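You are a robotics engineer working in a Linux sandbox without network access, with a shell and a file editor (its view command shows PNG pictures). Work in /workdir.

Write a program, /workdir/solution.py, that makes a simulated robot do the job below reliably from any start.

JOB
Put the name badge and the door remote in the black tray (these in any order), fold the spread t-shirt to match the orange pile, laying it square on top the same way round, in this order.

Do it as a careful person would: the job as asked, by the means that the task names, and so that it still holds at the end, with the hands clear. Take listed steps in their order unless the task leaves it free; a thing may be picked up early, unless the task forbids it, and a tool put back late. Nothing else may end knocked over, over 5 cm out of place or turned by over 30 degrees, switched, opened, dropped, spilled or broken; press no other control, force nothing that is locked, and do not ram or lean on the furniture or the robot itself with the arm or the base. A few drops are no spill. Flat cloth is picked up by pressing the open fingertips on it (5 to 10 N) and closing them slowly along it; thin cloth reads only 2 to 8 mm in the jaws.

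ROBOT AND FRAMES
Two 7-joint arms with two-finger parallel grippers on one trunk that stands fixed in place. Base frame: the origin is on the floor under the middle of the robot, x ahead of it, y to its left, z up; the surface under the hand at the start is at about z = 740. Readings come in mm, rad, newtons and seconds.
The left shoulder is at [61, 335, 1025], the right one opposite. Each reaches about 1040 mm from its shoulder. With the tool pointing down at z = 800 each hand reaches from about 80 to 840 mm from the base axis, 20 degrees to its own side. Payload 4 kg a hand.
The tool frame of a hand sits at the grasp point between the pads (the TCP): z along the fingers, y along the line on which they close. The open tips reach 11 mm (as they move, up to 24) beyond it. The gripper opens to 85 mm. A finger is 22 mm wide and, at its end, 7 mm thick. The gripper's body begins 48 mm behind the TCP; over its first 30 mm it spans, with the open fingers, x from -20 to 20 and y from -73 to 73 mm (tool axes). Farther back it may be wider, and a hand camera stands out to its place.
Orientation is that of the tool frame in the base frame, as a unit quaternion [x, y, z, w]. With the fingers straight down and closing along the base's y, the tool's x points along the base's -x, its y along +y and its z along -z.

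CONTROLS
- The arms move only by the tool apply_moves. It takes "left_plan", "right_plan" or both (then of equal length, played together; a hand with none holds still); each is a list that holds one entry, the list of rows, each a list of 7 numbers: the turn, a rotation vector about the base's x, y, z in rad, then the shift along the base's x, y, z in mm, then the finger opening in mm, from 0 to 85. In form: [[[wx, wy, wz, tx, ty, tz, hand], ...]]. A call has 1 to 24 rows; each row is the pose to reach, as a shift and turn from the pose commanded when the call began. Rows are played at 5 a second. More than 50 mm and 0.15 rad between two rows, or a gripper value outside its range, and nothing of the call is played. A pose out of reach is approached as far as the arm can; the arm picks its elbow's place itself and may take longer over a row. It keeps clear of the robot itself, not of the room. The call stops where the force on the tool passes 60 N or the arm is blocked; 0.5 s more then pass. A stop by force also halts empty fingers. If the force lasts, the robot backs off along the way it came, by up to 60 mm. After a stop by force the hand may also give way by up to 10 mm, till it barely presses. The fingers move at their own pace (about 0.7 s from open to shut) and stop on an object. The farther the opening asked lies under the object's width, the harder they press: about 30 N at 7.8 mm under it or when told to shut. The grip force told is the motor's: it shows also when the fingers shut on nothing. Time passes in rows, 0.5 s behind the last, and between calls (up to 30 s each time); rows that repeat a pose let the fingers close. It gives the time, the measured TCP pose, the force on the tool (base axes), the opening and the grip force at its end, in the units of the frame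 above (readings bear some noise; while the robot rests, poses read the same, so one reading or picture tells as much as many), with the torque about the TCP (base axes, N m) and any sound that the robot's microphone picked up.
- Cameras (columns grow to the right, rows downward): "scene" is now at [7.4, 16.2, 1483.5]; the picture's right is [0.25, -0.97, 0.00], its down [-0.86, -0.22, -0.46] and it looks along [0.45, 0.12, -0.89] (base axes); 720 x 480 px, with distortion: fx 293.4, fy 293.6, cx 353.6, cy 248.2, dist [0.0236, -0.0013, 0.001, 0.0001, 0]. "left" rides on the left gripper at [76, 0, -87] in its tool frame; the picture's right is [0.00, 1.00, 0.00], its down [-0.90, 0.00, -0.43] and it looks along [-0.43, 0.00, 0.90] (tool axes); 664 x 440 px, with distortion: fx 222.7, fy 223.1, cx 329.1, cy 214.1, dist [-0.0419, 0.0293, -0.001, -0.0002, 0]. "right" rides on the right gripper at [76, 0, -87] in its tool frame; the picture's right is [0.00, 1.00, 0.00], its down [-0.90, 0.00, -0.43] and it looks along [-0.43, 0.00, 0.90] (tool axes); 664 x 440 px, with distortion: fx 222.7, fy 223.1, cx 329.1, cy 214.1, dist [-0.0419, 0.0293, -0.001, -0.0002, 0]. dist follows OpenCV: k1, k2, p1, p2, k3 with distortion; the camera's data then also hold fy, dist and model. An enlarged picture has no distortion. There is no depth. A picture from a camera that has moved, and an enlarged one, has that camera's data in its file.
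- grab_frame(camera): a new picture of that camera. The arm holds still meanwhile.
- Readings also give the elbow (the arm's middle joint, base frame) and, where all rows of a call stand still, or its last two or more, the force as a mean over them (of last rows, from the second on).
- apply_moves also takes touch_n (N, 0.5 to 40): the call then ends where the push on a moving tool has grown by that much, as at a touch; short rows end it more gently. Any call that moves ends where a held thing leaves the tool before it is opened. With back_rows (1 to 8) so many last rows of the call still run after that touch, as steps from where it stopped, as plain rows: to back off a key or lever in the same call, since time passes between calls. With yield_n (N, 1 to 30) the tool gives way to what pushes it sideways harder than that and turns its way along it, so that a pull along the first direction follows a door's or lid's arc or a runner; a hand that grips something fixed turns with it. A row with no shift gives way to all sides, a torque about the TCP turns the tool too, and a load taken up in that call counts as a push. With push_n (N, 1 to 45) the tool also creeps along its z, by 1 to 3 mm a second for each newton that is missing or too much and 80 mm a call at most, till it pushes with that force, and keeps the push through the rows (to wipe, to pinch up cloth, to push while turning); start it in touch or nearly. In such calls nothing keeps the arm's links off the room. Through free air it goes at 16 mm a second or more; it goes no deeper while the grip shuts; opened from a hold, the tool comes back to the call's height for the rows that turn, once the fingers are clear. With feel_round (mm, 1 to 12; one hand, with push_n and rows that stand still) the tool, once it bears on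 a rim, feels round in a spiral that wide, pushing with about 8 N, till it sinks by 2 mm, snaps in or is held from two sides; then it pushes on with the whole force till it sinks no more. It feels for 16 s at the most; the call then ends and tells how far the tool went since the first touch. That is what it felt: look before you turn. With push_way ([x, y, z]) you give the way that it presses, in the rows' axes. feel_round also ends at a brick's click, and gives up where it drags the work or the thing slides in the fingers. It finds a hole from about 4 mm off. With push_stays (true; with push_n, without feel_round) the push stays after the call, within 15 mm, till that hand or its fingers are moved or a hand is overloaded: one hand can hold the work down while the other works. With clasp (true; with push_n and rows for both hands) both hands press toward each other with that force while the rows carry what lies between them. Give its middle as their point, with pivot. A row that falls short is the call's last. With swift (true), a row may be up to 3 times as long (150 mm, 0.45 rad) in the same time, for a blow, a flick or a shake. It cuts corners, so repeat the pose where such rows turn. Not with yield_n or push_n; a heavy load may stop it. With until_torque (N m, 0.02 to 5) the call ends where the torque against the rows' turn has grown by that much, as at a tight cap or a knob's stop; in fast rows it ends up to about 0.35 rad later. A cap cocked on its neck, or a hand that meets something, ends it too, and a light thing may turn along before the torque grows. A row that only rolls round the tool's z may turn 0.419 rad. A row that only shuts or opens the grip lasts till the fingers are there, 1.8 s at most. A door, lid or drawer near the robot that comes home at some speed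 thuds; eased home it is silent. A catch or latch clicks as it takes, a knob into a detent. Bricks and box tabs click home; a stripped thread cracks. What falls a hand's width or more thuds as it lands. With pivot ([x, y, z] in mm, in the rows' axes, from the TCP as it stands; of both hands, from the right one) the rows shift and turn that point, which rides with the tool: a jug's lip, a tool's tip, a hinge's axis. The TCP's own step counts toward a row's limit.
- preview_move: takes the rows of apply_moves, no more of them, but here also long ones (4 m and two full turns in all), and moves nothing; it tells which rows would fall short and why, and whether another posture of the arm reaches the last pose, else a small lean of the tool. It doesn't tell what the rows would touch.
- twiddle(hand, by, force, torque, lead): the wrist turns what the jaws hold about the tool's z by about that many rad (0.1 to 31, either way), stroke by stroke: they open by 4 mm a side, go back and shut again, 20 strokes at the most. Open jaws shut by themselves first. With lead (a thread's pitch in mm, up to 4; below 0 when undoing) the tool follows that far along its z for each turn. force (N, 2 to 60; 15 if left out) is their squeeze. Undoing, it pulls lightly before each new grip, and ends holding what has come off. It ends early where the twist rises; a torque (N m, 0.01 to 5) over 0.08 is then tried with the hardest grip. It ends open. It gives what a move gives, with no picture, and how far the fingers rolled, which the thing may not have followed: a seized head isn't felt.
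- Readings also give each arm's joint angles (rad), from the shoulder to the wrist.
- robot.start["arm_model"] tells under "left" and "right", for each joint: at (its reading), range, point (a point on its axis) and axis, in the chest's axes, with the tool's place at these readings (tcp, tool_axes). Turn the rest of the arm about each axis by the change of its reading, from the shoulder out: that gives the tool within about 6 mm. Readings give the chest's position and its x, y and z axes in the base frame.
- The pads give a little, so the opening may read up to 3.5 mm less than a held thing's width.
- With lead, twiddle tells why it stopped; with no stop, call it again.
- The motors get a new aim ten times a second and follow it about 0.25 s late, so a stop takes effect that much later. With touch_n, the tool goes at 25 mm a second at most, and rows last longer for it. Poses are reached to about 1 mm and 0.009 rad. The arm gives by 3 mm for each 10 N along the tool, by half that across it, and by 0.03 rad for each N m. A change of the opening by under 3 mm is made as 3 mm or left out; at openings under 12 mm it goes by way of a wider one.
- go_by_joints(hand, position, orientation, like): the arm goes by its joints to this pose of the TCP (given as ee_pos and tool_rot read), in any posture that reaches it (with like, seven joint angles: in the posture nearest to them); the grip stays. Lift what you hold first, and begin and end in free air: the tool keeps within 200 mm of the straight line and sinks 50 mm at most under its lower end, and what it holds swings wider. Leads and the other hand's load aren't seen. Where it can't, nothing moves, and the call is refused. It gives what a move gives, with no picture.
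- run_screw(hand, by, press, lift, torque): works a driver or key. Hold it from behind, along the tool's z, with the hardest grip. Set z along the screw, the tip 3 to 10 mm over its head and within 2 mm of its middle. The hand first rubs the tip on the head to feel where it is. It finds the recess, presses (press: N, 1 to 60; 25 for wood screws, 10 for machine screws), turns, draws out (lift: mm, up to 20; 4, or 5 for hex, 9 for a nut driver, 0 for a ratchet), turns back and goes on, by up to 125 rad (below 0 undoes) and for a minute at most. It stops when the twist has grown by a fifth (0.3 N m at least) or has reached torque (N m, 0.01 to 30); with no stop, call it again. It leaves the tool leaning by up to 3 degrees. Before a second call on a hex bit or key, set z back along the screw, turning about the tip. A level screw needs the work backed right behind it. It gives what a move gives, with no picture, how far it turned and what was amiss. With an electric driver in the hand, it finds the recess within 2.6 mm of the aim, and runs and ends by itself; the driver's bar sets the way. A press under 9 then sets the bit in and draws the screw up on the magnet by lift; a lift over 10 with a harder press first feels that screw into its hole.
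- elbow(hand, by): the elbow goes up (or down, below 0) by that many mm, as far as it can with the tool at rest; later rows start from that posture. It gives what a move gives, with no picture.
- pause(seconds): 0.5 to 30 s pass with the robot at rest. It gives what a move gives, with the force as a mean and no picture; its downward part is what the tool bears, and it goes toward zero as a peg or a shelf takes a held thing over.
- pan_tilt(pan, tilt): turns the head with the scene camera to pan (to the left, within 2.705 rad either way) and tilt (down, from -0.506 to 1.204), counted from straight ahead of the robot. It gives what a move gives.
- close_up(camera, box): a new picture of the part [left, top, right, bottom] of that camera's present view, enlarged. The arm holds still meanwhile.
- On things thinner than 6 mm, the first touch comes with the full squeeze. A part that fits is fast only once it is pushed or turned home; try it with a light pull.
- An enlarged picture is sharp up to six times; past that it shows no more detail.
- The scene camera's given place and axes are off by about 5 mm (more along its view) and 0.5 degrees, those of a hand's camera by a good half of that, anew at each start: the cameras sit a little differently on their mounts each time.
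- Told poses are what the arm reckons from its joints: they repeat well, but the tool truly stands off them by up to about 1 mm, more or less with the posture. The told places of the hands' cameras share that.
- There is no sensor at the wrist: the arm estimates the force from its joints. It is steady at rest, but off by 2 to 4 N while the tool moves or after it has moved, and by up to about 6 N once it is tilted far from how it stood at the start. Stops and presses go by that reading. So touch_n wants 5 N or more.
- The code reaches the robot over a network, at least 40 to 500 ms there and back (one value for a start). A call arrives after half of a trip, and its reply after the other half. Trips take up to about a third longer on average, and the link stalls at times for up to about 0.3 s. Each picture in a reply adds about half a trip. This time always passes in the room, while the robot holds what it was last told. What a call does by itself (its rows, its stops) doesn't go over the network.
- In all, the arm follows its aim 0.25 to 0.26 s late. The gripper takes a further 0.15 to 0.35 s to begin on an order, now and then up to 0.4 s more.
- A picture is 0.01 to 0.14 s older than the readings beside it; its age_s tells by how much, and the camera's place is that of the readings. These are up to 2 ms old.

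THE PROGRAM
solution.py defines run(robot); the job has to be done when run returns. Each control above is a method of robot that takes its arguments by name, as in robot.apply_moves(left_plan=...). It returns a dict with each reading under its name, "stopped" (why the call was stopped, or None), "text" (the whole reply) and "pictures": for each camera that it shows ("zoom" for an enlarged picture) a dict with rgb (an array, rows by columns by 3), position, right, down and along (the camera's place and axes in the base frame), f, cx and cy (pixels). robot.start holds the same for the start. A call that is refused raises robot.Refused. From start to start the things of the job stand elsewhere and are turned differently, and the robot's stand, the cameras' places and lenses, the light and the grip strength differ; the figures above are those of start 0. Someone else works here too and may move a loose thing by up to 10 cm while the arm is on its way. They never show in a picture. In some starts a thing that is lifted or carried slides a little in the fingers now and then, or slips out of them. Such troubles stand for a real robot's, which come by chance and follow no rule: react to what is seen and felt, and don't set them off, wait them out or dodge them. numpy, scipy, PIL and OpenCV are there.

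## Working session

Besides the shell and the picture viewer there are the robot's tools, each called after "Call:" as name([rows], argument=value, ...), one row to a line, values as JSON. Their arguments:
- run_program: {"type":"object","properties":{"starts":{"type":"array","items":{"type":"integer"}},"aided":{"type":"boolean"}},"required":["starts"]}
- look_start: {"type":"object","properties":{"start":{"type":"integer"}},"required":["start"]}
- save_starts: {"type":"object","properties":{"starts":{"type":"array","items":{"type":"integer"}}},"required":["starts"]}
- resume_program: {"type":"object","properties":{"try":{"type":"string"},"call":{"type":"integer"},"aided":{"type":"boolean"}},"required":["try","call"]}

Start 0 reads:
clock: 0.0
left_ee_pos: [533.3, 104.4, 1009.9]
left_tool_rot: [-0.001, 1.0, 0.0, 0.0]
left_ft_force: [0.0, 0.0, 0.0]
left_wrist_torque: [0.0, 0.0, 0.0]
left_width: 85.1
left_grip_force: 0.0
left_joint angles: [0.15, 0.604, -0.543, 1.223, 0.302, 1.395, 2.473]
left_elbow: [293.9, 301.0, 1373.0]
right_ee_pos: [496.0, -358.3, 1033.7]
right_tool_rot: [-0.001, 1.0, 0.001, 0.001]
right_ft_force: [0.0, 0.0, 0.0]
right_wrist_torque: [0.0, 0.0, 0.0]
right_width: 85.1
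right_grip_force: 0.0
right_joint angles: [0.702, 0.513, 1.229, 1.538, -0.487, 1.435, -2.587]
right_elbow: [227.9, -200.9, 1389.1]
chest position: [0.1, 0.1, 1024.9]
chest axes: [[1.0, 0.0004, 0.0], [-0.0004, 1.0, 0.0], [0.0, 0.0, 1.0]]
head pan, tilt: [0.251, 1.089]
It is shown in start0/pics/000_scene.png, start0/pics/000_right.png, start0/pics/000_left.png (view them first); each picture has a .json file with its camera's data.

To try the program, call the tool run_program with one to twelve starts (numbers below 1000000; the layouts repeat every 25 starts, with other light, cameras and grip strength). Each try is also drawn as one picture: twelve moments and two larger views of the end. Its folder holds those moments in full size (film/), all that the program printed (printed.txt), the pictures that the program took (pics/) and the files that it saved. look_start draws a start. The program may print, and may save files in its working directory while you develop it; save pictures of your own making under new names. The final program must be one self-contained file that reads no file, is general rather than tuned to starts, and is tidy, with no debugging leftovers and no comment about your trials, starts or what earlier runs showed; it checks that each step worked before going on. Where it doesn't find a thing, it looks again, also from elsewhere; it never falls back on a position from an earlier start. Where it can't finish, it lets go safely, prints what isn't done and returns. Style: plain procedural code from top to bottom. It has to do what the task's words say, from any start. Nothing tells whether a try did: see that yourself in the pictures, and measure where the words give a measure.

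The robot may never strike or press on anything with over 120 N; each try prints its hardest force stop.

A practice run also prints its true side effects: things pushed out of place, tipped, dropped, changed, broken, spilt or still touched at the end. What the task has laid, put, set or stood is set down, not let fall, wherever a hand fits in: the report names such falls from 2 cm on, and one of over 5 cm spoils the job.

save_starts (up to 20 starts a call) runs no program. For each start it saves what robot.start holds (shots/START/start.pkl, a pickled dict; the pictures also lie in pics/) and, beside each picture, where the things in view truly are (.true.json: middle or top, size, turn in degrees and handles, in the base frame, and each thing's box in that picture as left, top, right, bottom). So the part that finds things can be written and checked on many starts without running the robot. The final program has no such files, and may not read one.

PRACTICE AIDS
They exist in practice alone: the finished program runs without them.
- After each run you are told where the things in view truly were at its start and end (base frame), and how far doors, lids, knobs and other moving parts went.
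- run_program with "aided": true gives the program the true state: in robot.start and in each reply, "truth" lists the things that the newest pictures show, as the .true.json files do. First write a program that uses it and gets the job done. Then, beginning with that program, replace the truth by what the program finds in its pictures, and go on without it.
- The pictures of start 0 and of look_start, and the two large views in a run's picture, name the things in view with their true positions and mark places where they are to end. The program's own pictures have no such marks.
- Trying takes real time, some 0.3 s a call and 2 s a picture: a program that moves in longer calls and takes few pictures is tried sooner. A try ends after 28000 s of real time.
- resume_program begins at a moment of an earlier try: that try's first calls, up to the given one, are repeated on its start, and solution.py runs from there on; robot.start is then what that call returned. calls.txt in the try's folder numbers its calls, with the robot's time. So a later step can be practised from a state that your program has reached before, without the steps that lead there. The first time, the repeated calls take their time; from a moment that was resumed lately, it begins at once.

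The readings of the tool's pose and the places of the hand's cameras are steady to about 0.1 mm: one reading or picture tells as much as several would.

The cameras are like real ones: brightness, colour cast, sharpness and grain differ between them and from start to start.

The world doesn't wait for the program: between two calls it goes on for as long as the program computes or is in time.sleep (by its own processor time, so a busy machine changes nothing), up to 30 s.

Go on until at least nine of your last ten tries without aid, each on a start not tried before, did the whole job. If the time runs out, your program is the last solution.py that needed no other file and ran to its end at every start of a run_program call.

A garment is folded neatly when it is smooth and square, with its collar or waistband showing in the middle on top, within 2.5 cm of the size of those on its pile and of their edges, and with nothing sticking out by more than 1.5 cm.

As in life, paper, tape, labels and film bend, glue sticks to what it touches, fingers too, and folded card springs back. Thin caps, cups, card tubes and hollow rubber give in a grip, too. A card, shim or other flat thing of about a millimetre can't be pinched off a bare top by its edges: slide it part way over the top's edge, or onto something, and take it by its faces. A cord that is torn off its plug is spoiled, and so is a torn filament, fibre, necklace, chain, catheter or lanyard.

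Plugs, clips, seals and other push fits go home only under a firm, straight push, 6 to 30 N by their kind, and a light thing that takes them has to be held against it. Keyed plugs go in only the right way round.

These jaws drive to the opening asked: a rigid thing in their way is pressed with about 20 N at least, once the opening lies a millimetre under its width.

```bash
cd /workdir; ls -laR . | head -50; cat start0/pics/*.json; nproc; python3 -V; python3 -c "import cv2, scipy, numpy; print(cv2.__version__, scipy.__version__, numpy.__version__)"; pip list 2>/dev/null
```

```text
.:
total 16
drwxr-xr-x  4 agent agent 4096 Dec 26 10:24 .
drwxr-xr-x 22 root  root  4096 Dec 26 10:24 ..
drwxr-xr-x  2 agent agent 4096 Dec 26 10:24 pics
drwxr-xr-x  3 agent agent 4096 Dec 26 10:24 start0

./pics:
total 8
drwxr-xr-x 2 agent agent 4096 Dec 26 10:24 .
drwxr-xr-x 4 agent agent 4096 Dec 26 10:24 ..

./start0:
total 12
drwxr-xr-x 3 agent agent 4096 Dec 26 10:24 .
drwxr-xr-x 4 agent agent 4096 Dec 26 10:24 ..
drwxr-xr-x 2 agent agent 4096 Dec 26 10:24 pics

./start0/pics:
total 1224
drwxr-xr-x 2 agent agent   4096 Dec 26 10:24 .
drwxr-xr-x 3 agent agent   4096 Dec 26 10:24 ..
-rw-r--r-- 1 agent agent    271 Jan  1  1970 000_left.json
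-rw-r--r-- 1 agent agent 402378 Jan  1  1970 000_left.png
-rw-r--r-- 1 agent agent    271 Jan  1  1970 000_right.json
-rw-r--r-- 1 agent agent 382987 Jan  1  1970 000_right.png
-rw-r--r-- 1 agent agent    270 Jan  1  1970 000_scene.json
-rw-r--r-- 1 agent agent 439979 Jan  1  1970 000_scene.png
{"position": [457.3, 104.5, 1096.6], "right": [-0.0031, 1.0, 0.001], "down": [0.9025, 0.0022, 0.4305], "along": [0.4305, 0.0022, -0.9025], "f": 222.7, "cx": 329.1, "cy": 214.1, "fy": 223.1, "dist": [-0.0419, 0.0293, -0.001, -0.0002, 0], "model": "radial", "age_s": 0.031}{"position": [420.0, -358.2, 1120.3], "right": [-0.0042, 1.0, 0.0023], "down": [0.902, 0.0028, 0.4317], "along": [0.4317, 0.0038, -0.902], "f": 222.7, "cx": 329.1, "cy": 214.1, "fy": 223.1, "dist": [-0.0419, 0.0293, -0.001, -0.0002, 0], "model": "radial", "age_s": 0.036}{"position": [7.4, 16.2, 1483.5], "right": [0.2484, -0.9687, 0.0], "down": [-0.8585, -0.2201, -0.4632], "along": [0.4487, 0.1151, -0.8863], "f": 293.4, "cx": 353.6, "cy": 248.2, "fy": 293.6, "dist": [0.0236, -0.0013, 0.001, 0.0001, 0], "model": "radial", "age_s": 0.037}2
Python 3.13.15
4.12.0 1.16.1 2.3.5
```

View /workdir/start0/pics/000_scene.png

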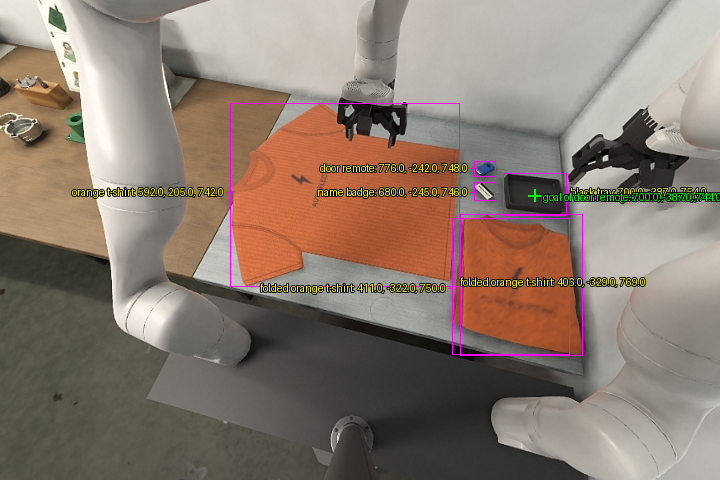

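View /workdir/start0/pics/000_left.png

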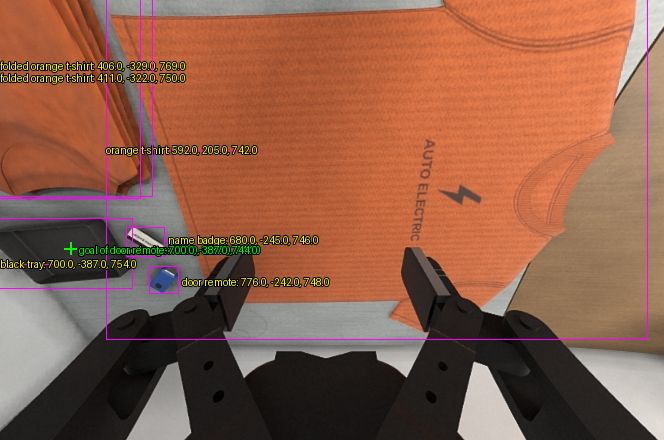

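View /workdir/start0/pics/000_right.png

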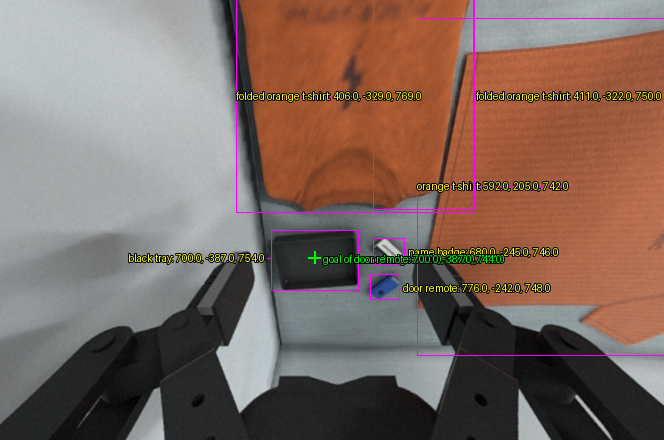

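Call:
save_starts(starts=[0,1,2,3,4,5,6,7,8,9,10,11,12,13,14,15,16,17,18,19])

```text
shots/0: start.pkl, pics/000_scene.true.json, pics/000_right.true.json, pics/000_left.true.json
shots/1: start.pkl, pics/000_scene.true.json, pics/000_right.true.json, pics/000_left.true.json
shots/2: start.pkl, pics/000_scene.true.json, pics/000_right.true.json, pics/000_left.true.json
shots/3: start.pkl, pics/000_scene.true.json, pics/000_right.true.json, pics/000_left.true.json
shots/4: start.pkl, pics/000_scene.true.json, pics/000_right.true.json, pics/000_left.true.json
shots/5: start.pkl, pics/000_scene.true.json, pics/000_right.true.json, pics/000_left.true.json
shots/6: start.pkl, pics/000_scene.true.json, pics/000_right.true.json, pics/000_left.true.json
shots/7: start.pkl, pics/000_scene.true.json, pics/000_right.true.json, pics/000_left.true.json
shots/8: start.pkl, pics/000_scene.true.json, pics/000_right.true.json, pics/000_left.true.json
shots/9: start.pkl, pics/000_scene.true.json, pics/000_right.true.json, pics/000_left.true.json
shots/10: start.pkl, pics/000_scene.true.json, pics/000_right.true.json, pics/000_left.true.json
shots/11: start.pkl, pics/000_scene.true.json, pics/000_right.true.json, pics/000_left.true.json
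shots/12: start.pkl, pics/000_scene.true.json, pics/000_right.true.json, pics/000_left.true.json
shots/13: start.pkl, pics/000_scene.true.json, pics/000_right.true.json, pics/000_left.true.json
shots/14: start.pkl, pics/000_scene.true.json, pics/000_right.true.json, pics/000_left.true.json
shots/15: start.pkl, pics/000_scene.true.json, pics/000_right.true.json, pics/000_left.true.json
shots/16: start.pkl, pics/000_scene.true.json, pics/000_right.true.json, pics/000_left.true.json
shots/17: start.pkl, pics/000_scene.true.json, pics/000_right.true.json, pics/000_left.true.json
shots/18: start.pkl, pics/000_scene.true.json, pics/000_right.true.json, pics/000_left.true.json
shots/19: start.pkl, pics/000_scene.true.json, pics/000_right.true.json, pics/000_left.true.json
```

Call:
save_starts(starts=[20,21,22,23,24])

```text
shots/20: start.pkl, pics/000_scene.true.json, pics/000_right.true.json, pics/000_left.true.json
shots/21: start.pkl, pics/000_scene.true.json, pics/000_right.true.json, pics/000_left.true.json
shots/22: start.pkl, pics/000_scene.true.json, pics/000_right.true.json, pics/000_left.true.json
shots/23: start.pkl, pics/000_scene.true.json, pics/000_right.true.json, pics/000_left.true.json
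shots/24: start.pkl, pics/000_scene.true.json, pics/000_right.true.json, pics/000_left.true.json
```

```bash
cd /workdir; cat shots/0/pics/000_scene.true.json; echo; python3 -c "
import pickle
s=pickle.load(open('shots/0/start.pkl','rb'))
for k,v in s.items():
    if k=='pictures':
        for c,p in v.items(): print(c,{a:(b if a!='rgb' else b.shape) for a,b in p.items()})
    else: print(k,':',v)
"
```

```text
{"time_s": 0.0, "things": [{"name": "name badge", "centre": [680.0, -245.0, 746.0], "size": [60.0, 30.0, 13.0], "yaw": -134.0, "tilt": 0, "foot_top_z": [740.0, 753.0], "box": [474, 182, 495, 200]}, {"name": "black tray", "top": [700.0, -387.0, 744.0], "size": [150.0, 110.0], "yaw": -85.0}, {"name": "door remote", "centre": [776.0, -242.0, 748.0], "size": [62.0, 34.0, 16.0], "yaw": -44.0, "tilt": 0, "foot_top_z": [740.0, 756.0], "box": [474, 161, 495, 176]}, {"name": "orange t-shirt", "centre": [592.0, 205.0, 742.0], "corners": [[215.0, 368.0, 742.0], [353.0, -168.0, 742.0], [850.0, -155.0, 742.0], [959.0, 388.0, 742.0]], "top_z": 747.0, "own_corners": [[353.0, -168.0, 742.0], [850.0, -155.0, 742.0], [949.0, 397.0, 741.0], [225.0, 378.0, 741.0]], "lies_open": 1.0, "neck": [583.0, 519.0, 742.0], "box": [230, 103, 459, 286]}, {"name": "folded orange t-shirt", "centre": [406.0, -329.0, 769.0], "size": [286.0, 372.0, 20.0], "yaw": -89.0, "tilt": 0, "foot_top_z": [760.0, 779.0], "box": [460, 214, 582, 355]}, {"name": "folded orange t-shirt", "centre": [411.0, -322.0, 750.0], "size": [286.0, 372.0, 20.0], "yaw": -91.0, "tilt": 0, "foot_top_z": [740.0, 760.0], "box": [452, 218, 569, 354]}, {"name": "black tray", "centre": [700.0, -387.0, 754.0], "size": [160.0, 120.0, 28.0], "yaw": -85.0, "tilt": 0, "foot_top_z": [740.0, 768.0], "box": [503, 173, 566, 215]}]}
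stopped : None
text : clock: 0.0
left_ee_pos: [533.3, 104.4, 1009.9]
left_tool_rot: [-0.001, 1.0, 0.0, 0.0]
left_ft_force: [0.0, 0.0, 0.0]
left_wrist_torque: [0.0, 0.0, 0.0]
left_width: 85.1
left_grip_force: 0.0
left_joint angles: [0.15, 0.604, -0.543, 1.223, 0.302, 1.395, 2.473]
left_elbow: [293.9, 301.0, 1373.0]
right_ee_pos: [496.0, -358.3, 1033.7]
right_tool_rot: [-0.001, 1.0, 0.001, 0.001]
right_ft_force: [0.0, 0.0, 0.0]
right_wrist_torque: [0.0, 0.0, 0.0]
right_width: 85.1
right_grip_force: 0.0
right_joint angles: [0.702, 0.513, 1.229, 1.538, -0.487, 1.435, -2.587]
right_elbow: [227.9, -200.9, 1389.1]
chest position: [0.1, 0.1, 1024.9]
chest axes: [[1.0, 0.0004, 0.0], [-0.0004, 1.0, 0.0], [0.0, 0.0, 1.0]]
head pan, tilt: [0.251, 1.089]
clock : 0.0
left_ee_pos : [533.3, 104.4, 1009.9]
left_tool_rot : [-0.001, 1.0, 0.0, 0.0]
left_ft_force : [0.0, 0.0, 0.0]
left_wrist_torque : [0.0, 0.0, 0.0]
left_width : 85.1
left_grip_force : 0.0
left_joint angles : [0.15, 0.604, -0.543, 1.223, 0.302, 1.395, 2.473]
left_elbow : [293.9, 301.0, 1373.0]
right_ee_pos : [496.0, -358.3, 1033.7]
right_tool_rot : [-0.001, 1.0, 0.001, 0.001]
right_ft_force : [0.0, 0.0, 0.0]
right_wrist_torque : [0.0, 0.0, 0.0]
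right_width : 85.1
right_grip_force : 0.0
right_joint angles : [0.702, 0.513, 1.229, 1.538, -0.487, 1.435, -2.587]
right_elbow : [227.9, -200.9, 1389.1]
chest position : [0.1, 0.1, 1024.9]
chest axes : [[1.0, 0.0004, 0.0], [-0.0004, 1.0, 0.0], [0.0, 0.0, 1.0]]
head pan, tilt : [0.251, 1.089]
scene {'position': array([   7.4,   16.2, 1483.5]), 'right': array([ 0.2484, -0.9687,  0.    ]), 'down': array([-0.8585, -0.2201, -0.4632]), 'along': array([ 0.4487,  0.1151, -0.8863]), 'f': 293.4, 'cx': 353.6, 'cy': 248.2, 'fy': 293.6, 'dist': array([ 0.0236, -0.0013,  0.001 ,  0.0001,  0.    ]), 'model': 'radial', 'age_s': 0.037, 'rgb': (480, 720, 3)}
right {'position': array([ 420. , -358.2, 1120.3]), 'right': array([-0.0042,  1.    ,  0.0023]), 'down': array([0.902 , 0.0028, 0.4317]), 'along': array([ 0.4317,  0.0038, -0.902 ]), 'f': 222.7, 'cx': 329.1, 'cy': 214.1, 'fy': 223.1, 'dist': array([-0.0419,  0.0293, -0.001 , -0.0002,  0.    ]), 'model': 'radial', 'age_s': 0.036, 'rgb': (440, 664, 3)}
left {'position': array([ 457.3,  104.5, 1096.6]), 'right': array([-0.0031,  1.    ,  0.001 ]), 'down': array([0.9025, 0.0022, 0.4305]), 'along': array([ 0.4305,  0.0022, -0.9025]), 'f': 222.7, 'cx': 329.1, 'cy': 214.1, 'fy': 223.1, 'dist': array([-0.0419,  0.0293, -0.001 , -0.0002,  0.    ]), 'model': 'radial', 'age_s': 0.031, 'rgb': (440, 664, 3)}
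arm_model : {'left': {'at': [0.15097, 0.60319, -0.54332, 1.22348, 0.30247, 1.39382, 2.47278], 'range': [[-3.05433, 3.05433], [-2.19911, 2.19911], [-3.05433, 3.05433], [0.03491, 2.53073], [-3.05433, 3.05433], [-2.04204, 2.04204], [-3.05433, 3.05433]], 'point': [[60.0, 330.0, -128.4], [60.8, 335.3, 0.0], [179.7, 323.7, 173.3], [294.2, 300.7, 348.4], [451.9, 168.8, 313.5], [533.6, 104.1, 294.8], [533.5, 104.0, 127.4]], 'axis': [[0.0, 0.0, -1.0], [0.1503, 0.9886, 0.0], [0.5608, -0.0853, 0.8236], [0.5496, 0.7823, -0.2932], [0.7731, -0.6093, -0.1763], [0.6189, 0.7854, -0.0001], [-0.0003, 0.0001, -1.0]], 'slides': [False, False, False, False, False, False, False], 'tcp': [533.5, 104.0, -14.7], 'tool_axes': [[-1.0, -0.0014, 0.0003], [-0.0014, 1.0, 0.0001], [-0.0003, 0.0001, -1.0]]}, 'right': {'at': [0.70215, 0.51243, 1.22906, 1.53781, -0.48642, 1.43466, -2.58675], 'range': [[-3.05433, 3.05433], [-2.19911, 2.19911], [-3.05433, 3.05433], [0.03491, 2.53073], [-3.05433, 3.05433], [-2.04204, 2.04204], [-3.05433, 3.05433]], 'point': [[60.0, -330.0, -128.4], [63.5, -334.1, 0.0], [146.3, -272.4, 183.4], [227.7, -200.7, 363.8], [406.1, -304.1, 332.6], [495.5, -359.1, 318.3], [495.8, -358.7, 150.8]], 'axis': [[0.0, 0.0, 1.0], [-0.6458, 0.7635, 0.0], [-0.3743, -0.3166, -0.8716], [0.4106, 0.7862, -0.4619], [-0.8434, 0.52, 0.1354], [0.525, 0.8511, 0.0014], [-0.001, -0.0011, 1.0]], 'slides': [False, False, False, False, False, False, False], 'tcp': [495.9, -358.6, 8.8], 'tool_axes': [[-1.0, -0.0021, -0.001], [-0.0021, 1.0, 0.0011], [0.001, 0.0011, -1.0]]}}
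```

```bash
cd /workdir; mkdir -p dev; cat > dev/mont.py <<'E'
import pickle, numpy as np, cv2, json
ims=[]
for i in range(25):
    s=pickle.load(open(f'shots/{i}/start.pkl','rb'))
    im=s['pictures']['scene']['rgb'][:,:,::-1].copy()
    cv2.putText(im,str(i),(10,470),0,1.2,(0,255,255),2)
    ims.append(im)
    t=json.load(open(f'shots/{i}/pics/000_scene.true.json'))
    print(i,s['left_ee_pos'],s['right_ee_pos'],s['head pan, tilt'],s['chest position'],s['chest axes'][0], s['pictures']['scene']['position'])
    for th in t['things']:
        print('    ',{k:v for k,v in th.items() if k not in('box','corners','tilt')})
for k in range(0,25,6):
    g=ims[k:k+6]
    while len(g)<6:g.append(ims[0]*0)
    cv2.imwrite(f'dev/m{k//6}.png',np.vstack([np.hstack(g[0:2]),np.hstack(g[2:4]),np.hstack(g[4:6])]))
E
python3 dev/mont.py > dev/truths.txt; head -c 14000 dev/truths.txt
```

```text
0 [533.3, 104.4, 1009.9] [496.0, -358.3, 1033.7] [0.251, 1.089] [0.1, 0.1, 1024.9] [1.0, 0.0004, 0.0] [   7.4   16.2 1483.5]
     {'name': 'name badge', 'centre': [680.0, -245.0, 746.0], 'size': [60.0, 30.0, 13.0], 'yaw': -134.0, 'foot_top_z': [740.0, 753.0]}
     {'name': 'black tray', 'top': [700.0, -387.0, 744.0], 'size': [150.0, 110.0], 'yaw': -85.0}
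     {'name': 'door remote', 'centre': [776.0, -242.0, 748.0], 'size': [62.0, 34.0, 16.0], 'yaw': -44.0, 'foot_top_z': [740.0, 756.0]}
     {'name': 'orange t-shirt', 'centre': [592.0, 205.0, 742.0], 'top_z': 747.0, 'own_corners': [[353.0, -168.0, 742.0], [850.0, -155.0, 742.0], [949.0, 397.0, 741.0], [225.0, 378.0, 741.0]], 'lies_open': 1.0, 'neck': [583.0, 519.0, 742.0]}
     {'name': 'folded orange t-shirt', 'centre': [406.0, -329.0, 769.0], 'size': [286.0, 372.0, 20.0], 'yaw': -89.0, 'foot_top_z': [760.0, 779.0]}
     {'name': 'folded orange t-shirt', 'centre': [411.0, -322.0, 750.0], 'size': [286.0, 372.0, 20.0], 'yaw': -91.0, 'foot_top_z': [740.0, 760.0]}
     {'name': 'black tray', 'centre': [700.0, -387.0, 754.0], 'size': [160.0, 120.0, 28.0], 'yaw': -85.0, 'foot_top_z': [740.0, 768.0]}
1 [441.4, 128.0, 1052.5] [526.9, -340.0, 1001.3] [0.178, 1.185] [0.0, -0.0, 1024.8] [1.0, 0.0, 0.0] [   1.5   10.4 1477.5]
     {'name': 'name badge', 'centre': [681.0, -210.0, 746.0], 'size': [60.0, 30.0, 13.0], 'yaw': -73.0, 'foot_top_z': [740.0, 753.0]}
     {'name': 'black tray', 'top': [716.0, -382.0, 744.0], 'size': [150.0, 110.0], 'yaw': -97.0}
     {'name': 'door remote', 'centre': [769.0, -206.0, 748.0], 'size': [62.0, 34.0, 16.0], 'yaw': -38.0, 'foot_top_z': [740.0, 756.0]}
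     {'name': 'orange t-shirt', 'centre': [592.0, 205.0, 742.0], 'top_z': 747.0, 'own_corners': [[353.0, -169.0, 742.0], [850.0, -156.0, 742.0], [949.0, 397.0, 741.0], [225.0, 378.0, 741.0]], 'lies_open': 1.0, 'neck': [583.0, 518.0, 742.0]}
     {'name': 'folded orange t-shirt', 'centre': [406.0, -329.0, 769.0], 'size': [286.0, 372.0, 20.0], 'yaw': -89.0, 'foot_top_z': [760.0, 779.0]}
     {'name': 'folded orange t-shirt', 'centre': [411.0, -323.0, 750.0], 'size': [286.0, 372.0, 20.0], 'yaw': -91.0, 'foot_top_z': [740.0, 760.0]}
     {'name': 'black tray', 'centre': [716.0, -382.0, 754.0], 'size': [160.0, 120.0, 28.0], 'yaw': -97.0, 'foot_top_z': [740.0, 768.0]}
2 [517.9, 164.8, 1041.3] [469.9, -273.3, 1009.3] [0.246, 1.098] [0.0, 0.1, 1024.8] [1.0, 0.0, 0.0] [   6.8   15.8 1482.8]
     {'name': 'name badge', 'centre': [663.0, -201.0, 746.0], 'size': [60.0, 30.0, 13.0], 'yaw': -109.0, 'foot_top_z': [740.0, 753.0]}
     {'name': 'black tray', 'top': [752.0, -373.0, 744.0], 'size': [150.0, 110.0], 'yaw': -96.0}
     {'name': 'door remote', 'centre': [758.0, -198.0, 748.0], 'size': [62.0, 34.0, 16.0], 'yaw': -86.0, 'foot_top_z': [740.0, 756.0]}
     {'name': 'orange t-shirt', 'centre': [592.0, 205.0, 742.0], 'top_z': 747.0, 'own_corners': [[353.0, -169.0, 742.0], [850.0, -156.0, 742.0], [949.0, 397.0, 741.0], [225.0, 378.0, 741.0]], 'lies_open': 1.0, 'neck': [583.0, 518.0, 742.0]}
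     {'name': 'folded orange t-shirt', 'centre': [406.0, -329.0, 769.0], 'size': [286.0, 372.0, 20.0], 'yaw': -89.0, 'foot_top_z': [760.0, 779.0]}
     {'name': 'folded orange t-shirt', 'centre': [411.0, -323.0, 750.0], 'size': [286.0, 372.0, 20.0], 'yaw': -91.0, 'foot_top_z': [740.0, 760.0]}
     {'name': 'black tray', 'centre': [752.0, -373.0, 754.0], 'size': [160.0, 120.0, 28.0], 'yaw': -96.0, 'foot_top_z': [740.0, 768.0]}
3 [523.1, 148.3, 1025.9] [559.0, -399.0, 1012.8] [0.187, 1.07] [-0.1, -0.1, 1024.8] [1.0, 0.0004, 0.0] [   9.6   12.5 1484.8]
     {'name': 'name badge', 'centre': [645.0, -240.0, 746.0], 'size': [60.0, 30.0, 13.0], 'yaw': -94.0, 'foot_top_z': [740.0, 753.0]}
     {'name': 'black tray', 'top': [679.0, -370.0, 744.0], 'size': [150.0, 110.0], 'yaw': -89.0}
     {'name': 'door remote', 'centre': [758.0, -209.0, 748.0], 'size': [62.0, 34.0, 16.0], 'yaw': -33.0, 'foot_top_z': [740.0, 756.0]}
     {'name': 'orange t-shirt', 'centre': [592.0, 205.0, 742.0], 'top_z': 747.0, 'own_corners': [[353.0, -168.0, 742.0], [850.0, -155.0, 742.0], [949.0, 397.0, 741.0], [225.0, 378.0, 741.0]], 'lies_open': 1.0, 'neck': [583.0, 519.0, 742.0]}
     {'name': 'black tray', 'centre': [679.0, -370.0, 754.0], 'size': [160.0, 120.0, 28.0], 'yaw': -89.0, 'foot_top_z': [740.0, 768.0]}
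     {'name': 'folded orange t-shirt', 'centre': [406.0, -329.0, 769.0], 'size': [286.0, 372.0, 20.0], 'yaw': -89.0, 'foot_top_z': [760.0, 779.0]}
     {'name': 'folded orange t-shirt', 'centre': [411.0, -322.0, 750.0], 'size': [286.0, 372.0, 20.0], 'yaw': -91.0, 'foot_top_z': [740.0, 760.0]}
4 [533.5, 103.7, 999.2] [513.3, -353.5, 974.8] [0.152, 1.061] [-0.1, -0.1, 1024.9] [1.0, 0.0004, 0.0] [  10.7   10.2 1485.3]
     {'name': 'name badge', 'centre': [665.0, -218.0, 746.0], 'size': [60.0, 30.0, 13.0], 'yaw': -118.0, 'foot_top_z': [740.0, 753.0]}
     {'name': 'black tray', 'top': [697.0, -383.0, 744.0], 'size': [150.0, 110.0], 'yaw': -83.0}
     {'name': 'door remote', 'centre': [749.0, -205.0, 748.0], 'size': [62.0, 34.0, 16.0], 'yaw': -55.0, 'foot_top_z': [740.0, 756.0]}
     {'name': 'orange t-shirt', 'centre': [592.0, 205.0, 742.0], 'top_z': 747.0, 'own_corners': [[353.0, -168.0, 742.0], [850.0, -155.0, 742.0], [949.0, 397.0, 741.0], [225.0, 378.0, 741.0]], 'lies_open': 1.0, 'neck': [583.0, 519.0, 742.0]}
     {'name': 'folded orange t-shirt', 'centre': [406.0, -329.0, 769.0], 'size': [286.0, 372.0, 20.0], 'yaw': -89.0, 'foot_top_z': [760.0, 779.0]}
     {'name': 'folded orange t-shirt', 'centre': [411.0, -322.0, 750.0], 'size': [286.0, 372.0, 20.0], 'yaw': -91.0, 'foot_top_z': [740.0, 760.0]}
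     {'name': 'black tray', 'centre': [697.0, -383.0, 754.0], 'size': [160.0, 120.0, 28.0], 'yaw': -83.0, 'foot_top_z': [740.0, 768.0]}
5 [440.9, 129.1, 1061.2] [522.1, -363.6, 978.1] [0.192, 1.087] [-0.3, 0.0, 1024.8] [1.0, 0.0004, 0.0] [   8.4   12.5 1483.7]
     {'name': 'name badge', 'centre': [640.0, -216.0, 746.0], 'size': [60.0, 30.0, 13.0], 'yaw': -73.0, 'foot_top_z': [740.0, 753.0]}
     {'name': 'black tray', 'top': [724.0, -368.0, 744.0], 'size': [150.0, 110.0], 'yaw': -89.0}
     {'name': 'door remote', 'centre': [750.0, -220.0, 748.0], 'size': [62.0, 34.0, 16.0], 'yaw': -42.0, 'foot_top_z': [740.0, 756.0]}
     {'name': 'orange t-shirt', 'centre': [592.0, 205.0, 742.0], 'top_z': 747.0, 'own_corners': [[353.0, -168.0, 742.0], [850.0, -155.0, 742.0], [949.0, 397.0, 741.0], [225.0, 378.0, 741.0]], 'lies_open': 1.0, 'neck': [583.0, 519.0, 742.0]}
     {'name': 'folded orange t-shirt', 'centre': [406.0, -329.0, 769.0], 'size': [286.0, 372.0, 20.0], 'yaw': -89.0, 'foot_top_z': [760.0, 779.0]}
     {'name': 'folded orange t-shirt', 'centre': [411.0, -322.0, 750.0], 'size': [286.0, 372.0, 20.0], 'yaw': -91.0, 'foot_top_z': [740.0, 760.0]}
     {'name': 'black tray', 'centre': [724.0, -368.0, 754.0], 'size': [160.0, 120.0, 28.0], 'yaw': -89.0, 'foot_top_z': [740.0, 768.0]}
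6 [445.3, 114.5, 1048.6] [488.5, -238.8, 995.3] [0.138, 1.054] [0.0, 0.2, 1024.9] [1.0, 0.0004, 0.0] [  11.3    9.4 1485.8]
     {'name': 'name badge', 'centre': [658.0, -201.0, 746.0], 'size': [60.0, 30.0, 13.0], 'yaw': -114.0, 'foot_top_z': [740.0, 753.0]}
     {'name': 'black tray', 'top': [689.0, -376.0, 744.0], 'size': [150.0, 110.0], 'yaw': -85.0}
     {'name': 'door remote', 'centre': [732.0, -220.0, 748.0], 'size': [62.0, 34.0, 16.0], 'yaw': -68.0, 'foot_top_z': [740.0, 756.0]}
     {'name': 'orange t-shirt', 'centre': [592.0, 205.0, 742.0], 'top_z': 747.0, 'own_corners': [[353.0, -168.0, 742.0], [850.0, -155.0, 742.0], [949.0, 397.0, 741.0], [225.0, 378.0, 741.0]], 'lies_open': 1.0, 'neck': [583.0, 519.0, 742.0]}
     {'name': 'folded orange t-shirt', 'centre': [406.0, -329.0, 769.0], 'size': [286.0, 372.0, 20.0], 'yaw': -89.0, 'foot_top_z': [760.0, 779.0]}
     {'name': 'folded orange t-shirt', 'centre': [411.0, -322.0, 750.0], 'size': [286.0, 372.0, 20.0], 'yaw': -91.0, 'foot_top_z': [740.0, 760.0]}
     {'name': 'black tray', 'centre': [689.0, -376.0, 754.0], 'size': [160.0, 120.0, 28.0], 'yaw': -85.0, 'foot_top_z': [740.0, 768.0]}
7 [446.6, 113.0, 1059.8] [475.1, -264.3, 1058.9] [0.208, 1.127] [0.0, 0.1, 1024.9] [1.0, 0.0, 0.0] [   5.4   12.9 1481.1]
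     {'name': 'name badge', 'centre': [660.0, -239.0, 746.0], 'size': [60.0, 30.0, 13.0], 'yaw': -118.0, 'foot_top_z': [740.0, 753.0]}
     {'name': 'black tray', 'top': [709.0, -385.0, 744.0], 'size': [150.0, 110.0], 'yaw': -82.0}
     {'name': 'door remote', 'centre': [763.0, -234.0, 748.0], 'size': [62.0, 34.0, 16.0], 'yaw': -61.0, 'foot_top_z': [740.0, 756.0]}
     {'name': 'orange t-shirt', 'centre': [592.0, 205.0, 742.0], 'top_z': 747.0, 'own_corners': [[353.0, -169.0, 742.0], [850.0, -156.0, 742.0], [949.0, 397.0, 741.0], [225.0, 378.0, 741.0]], 'lies_open': 1.0, 'neck': [583.0, 518.0, 742.0]}
     {'name': 'folded orange t-shirt', 'centre': [406.0, -329.0, 769.0], 'size': [286.0, 372.0, 20.0], 'yaw': -89.0, 'foot_top_z': [760.0, 779.0]}
     {'name': 'folded orange t-shirt', 'centre': [411.0, -323.0, 750.0], 'size': [286.0, 372.0, 20.0], 'yaw': -91.0, 'foot_top_z': [740.0, 760.0]}
     {'name': 'black tray', 'centre': [709.0, -385.0, 754.0], 'size': [160.0, 120.0, 28.0], 'yaw': -82.0, 'foot_top_z': [740.0, 768.0]}
8 [531.3, 111.6, 1004.1] [526.7, -340.4, 1014.5] [0.244, 1.091] [0.1, 0.2, 1024.8] [1.0, 0.0, 0.0] [   7.4   15.8 1483.4]
     {'name': 'name badge', 'centre': [642.0, -217.0, 746.0], 'size': [60.0, 30.0, 13.0], 'yaw': -110.0, 'foot_top_z': [740.0, 753.0]}
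     {'name': 'black tray', 'top': [684.0, -379.0, 744.0], 'size': [150.0, 110.0], 'yaw': -94.0}
     {'name': 'door remote', 'centre': [780.0, -230.0, 748.0], 'size': [62.0, 34.0, 16.0], 'yaw': -97.0, 'foot_top_z': [740.0, 756.0]}
     {'name': 'orange t-shirt', 'centre': [592.0, 205.0, 742.0], 'top_z': 747.0, 'own_corners': [[353.0, -169.0, 742.0], [850.0, -156.0, 742.0], [949.0, 397.0, 741.0], [225.0, 378.0, 741.0]], 'lies_open': 1.0, 'neck': [583.0, 518.0, 742.0]}
     {'name': 'folded orange t-shirt', 'centre': [406.0, -329.0, 769.0], 'size': [286.0, 372.0, 20.0], 'yaw': -89.0, 'foot_top_z': [760.0, 779.0]}
     {'name': 'folded orange t-shirt', 'centre': [411.0, -323.0, 750.0], 'size': [286.0, 372.0, 20.0], 'yaw': -91.0, 'foot_top_z': [740.0, 760.0]}
     {'name': 'black tray', 'centre': [684.0, -379.0, 754.0], 'size': [160.0, 120.0, 28.0], 'yaw': -94.0, 'foot_top_z': [740.0, 768.0]}
9 [447.0, 107.0, 1066.8] [486.5, -242.6, 1019.1] [0.096, 1.035] [0.1, 0.1, 1025.1] [1.0, 0.0004, 0.0] [  13.     6.6 1487.2]
     {'name': 'name badge', 'centre': [691.0, -216.0, 746.0], 'size': [60.0, 30.0, 13.0], 'yaw': -93.0, 'foot_top_z': [740.0, 753.0]}
     {'name': 'black tray', 'top': [713.0, -371.0, 744.0], 'size': [150.0, 110.0], 'yaw': -86.0}
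     {'name': 'door remote', 'centre': [779.0, -222.0, 748.0], 'size': [62.0, 34.0, 16.0], 'yaw': -90.0, 'foot_top_z': [740.0, 756.0]}
     {'name': 'orange t-shirt', 'centre': [592.0, 205.0, 742.0], 'top_z': 747.0, 'own_corners': [[353.0, -168.0, 742.0], [850.0, -155.0, 742.0], [949.0, 397.0, 741.0], [225.0, 378.0, 741.0]], 'lies_open': 1.0, 'neck': [583.0, 519.0, 742.0]}
     {'name': 'folded orange t-shirt', 'centre': [406.0, -329.0, 769.0], 'size': [286.0, 372.0, 20.0], 'yaw': -89.0, 'foot_top_z': [760.0, 779.0]}
     {'name': 'folded orange t-shirt', 'centre': [411.0, -322.0, 750.0], 'size': [286.0, 372.0, 20.0], 'yaw': -91.0, 'foot_top_z': [740.0, 760.0]}
     {'name': 'black tray', 'centre': [713.0, -371.0, 754.0], 'size': [160.0, 120.0, 28.0], 'yaw': -86.0, 'foot_top_z': [740.0, 768.0]}
10 [530.8, 116.1, 1013.2] [549.7, -302.1, 979.8] [0.15, 1.063] [-0.1, 0.0, 1024.9] [1.0, 0.0004, 0.0] [  10.6   10.1 1485.3]
     {'name': 'name badge', 'centre': [664.0, -222.0, 746.0], 'size': [60.0, 30.0, 13.0], 'yaw': -93.0, 'foot_top_z': [740.0, 753.0]}
     {'name': 'black tray', 'top': [746.0, -374.0, 744.0], 'size': [150.0, 110.0], 'yaw': -96.0}
     {'name': 'door remote', 'centre': [769.0, -231.0, 748.0], 'size': [62.0, 34.0, 16.0], 'yaw': -57.0, 'foot_top_z': [740.0, 756.0]}
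     {'name': 'orange t-shirt', 'centre': [592.0, 205.0, 742.0], 'top_z': 747.0, 'own_corners': [[353.0, -168.0, 742.0], [850.0, -155.0, 742.0], [949.0, 397.0, 741.0], [225.0, 378.0, 741.0]], 'lies_open': 1.0, 'neck': [583.0, 519.0, 742.0]}
     {'name': 'folded orange t-shirt', 'centre': [406.0, -329.0, 769.0], 'size': [286.0, 372.0, 20.0], 'yaw': -89.0, 'foot_top_z': [760.0, 779.0]}
     {'name': 'folded orange t-shirt', 'centre': [411.0, -322.0, 750.0], 'size': [286.0, 372.0, 20.0], 'yaw': -91.0, 'foot_top_z': [740.0, 760.0]}
     {'name': 'black tray', 'centre': [746.0, -374.0, 754.0], 'size': [160.0, 120.0, 28.0], 'yaw': -96.0, 'foot_top_z': [740.0, 768.0]}
11 [450.6, 91.7, 1074.0] [476.2, -260.3, 1050.0] [0.194, 1.087] [0.0, 0.0, 1025.0] [1.0, 0.0, 0.0] [   8.3   12.6 1483.5]
     {'name': 'name badge', 'centre': [655.0, -208.0, 746.0], 'size': [60.0, 30.0, 13.0], 'yaw': -128.0, 'foot_top_z': [740.0, 753.0]}
     {'name': 'black tray', 'top': [688.0, -388.0, 744.0], 'size': [150.0, 110.0], 'yaw': -87.0}
     {'name': 'door remote', 'centre': [758.0, -235.0, 748.0], 'size': [62.0, 34.0, 16.0], 'yaw': -38.0, 'foot_top_z': [740.0, 756.0]}
     {'name': 'orange t-shirt', 'centre': [592.0, 205.0, 742.0], 'top_z': 747.0, 'own_corners': [[353.0, -169.0, 742.0], [850.0, -156.0, 742.0], [949.0, 397.0, 741.0], [225.0, 378.0, 741.0]], 'lies_open': 1.0, 'neck': [583.0, 518.0, 742.0]}
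     {'name': 'folded orange t-shirt', 'centre': [406.0, -329.0, 769.0], 'size': [286.0, 372.0, 20.0], 'yaw': -89.0, 'foot_top_z': [760.0, 779.0]}
     {'name': 'folded orange t-shirt', 'centre': [411.0, -323.0, 750.0], 'size': [286.0, 372.0, 20.0], 'yaw': -91.0, 'foot_top_z': [740.0, 760.0]}
     {'name': 'black tray', 'centre': [688.0, -388.0, 754.0], 'size': [160.0, 120.0, 28.0], 'yaw': -87.0, 'foot_top_z': [740.0, 768.0]}
12 [526.9, 131.8, 975.6] [491.8, -230.9, 977.5] [0.155, 1.08] [
```

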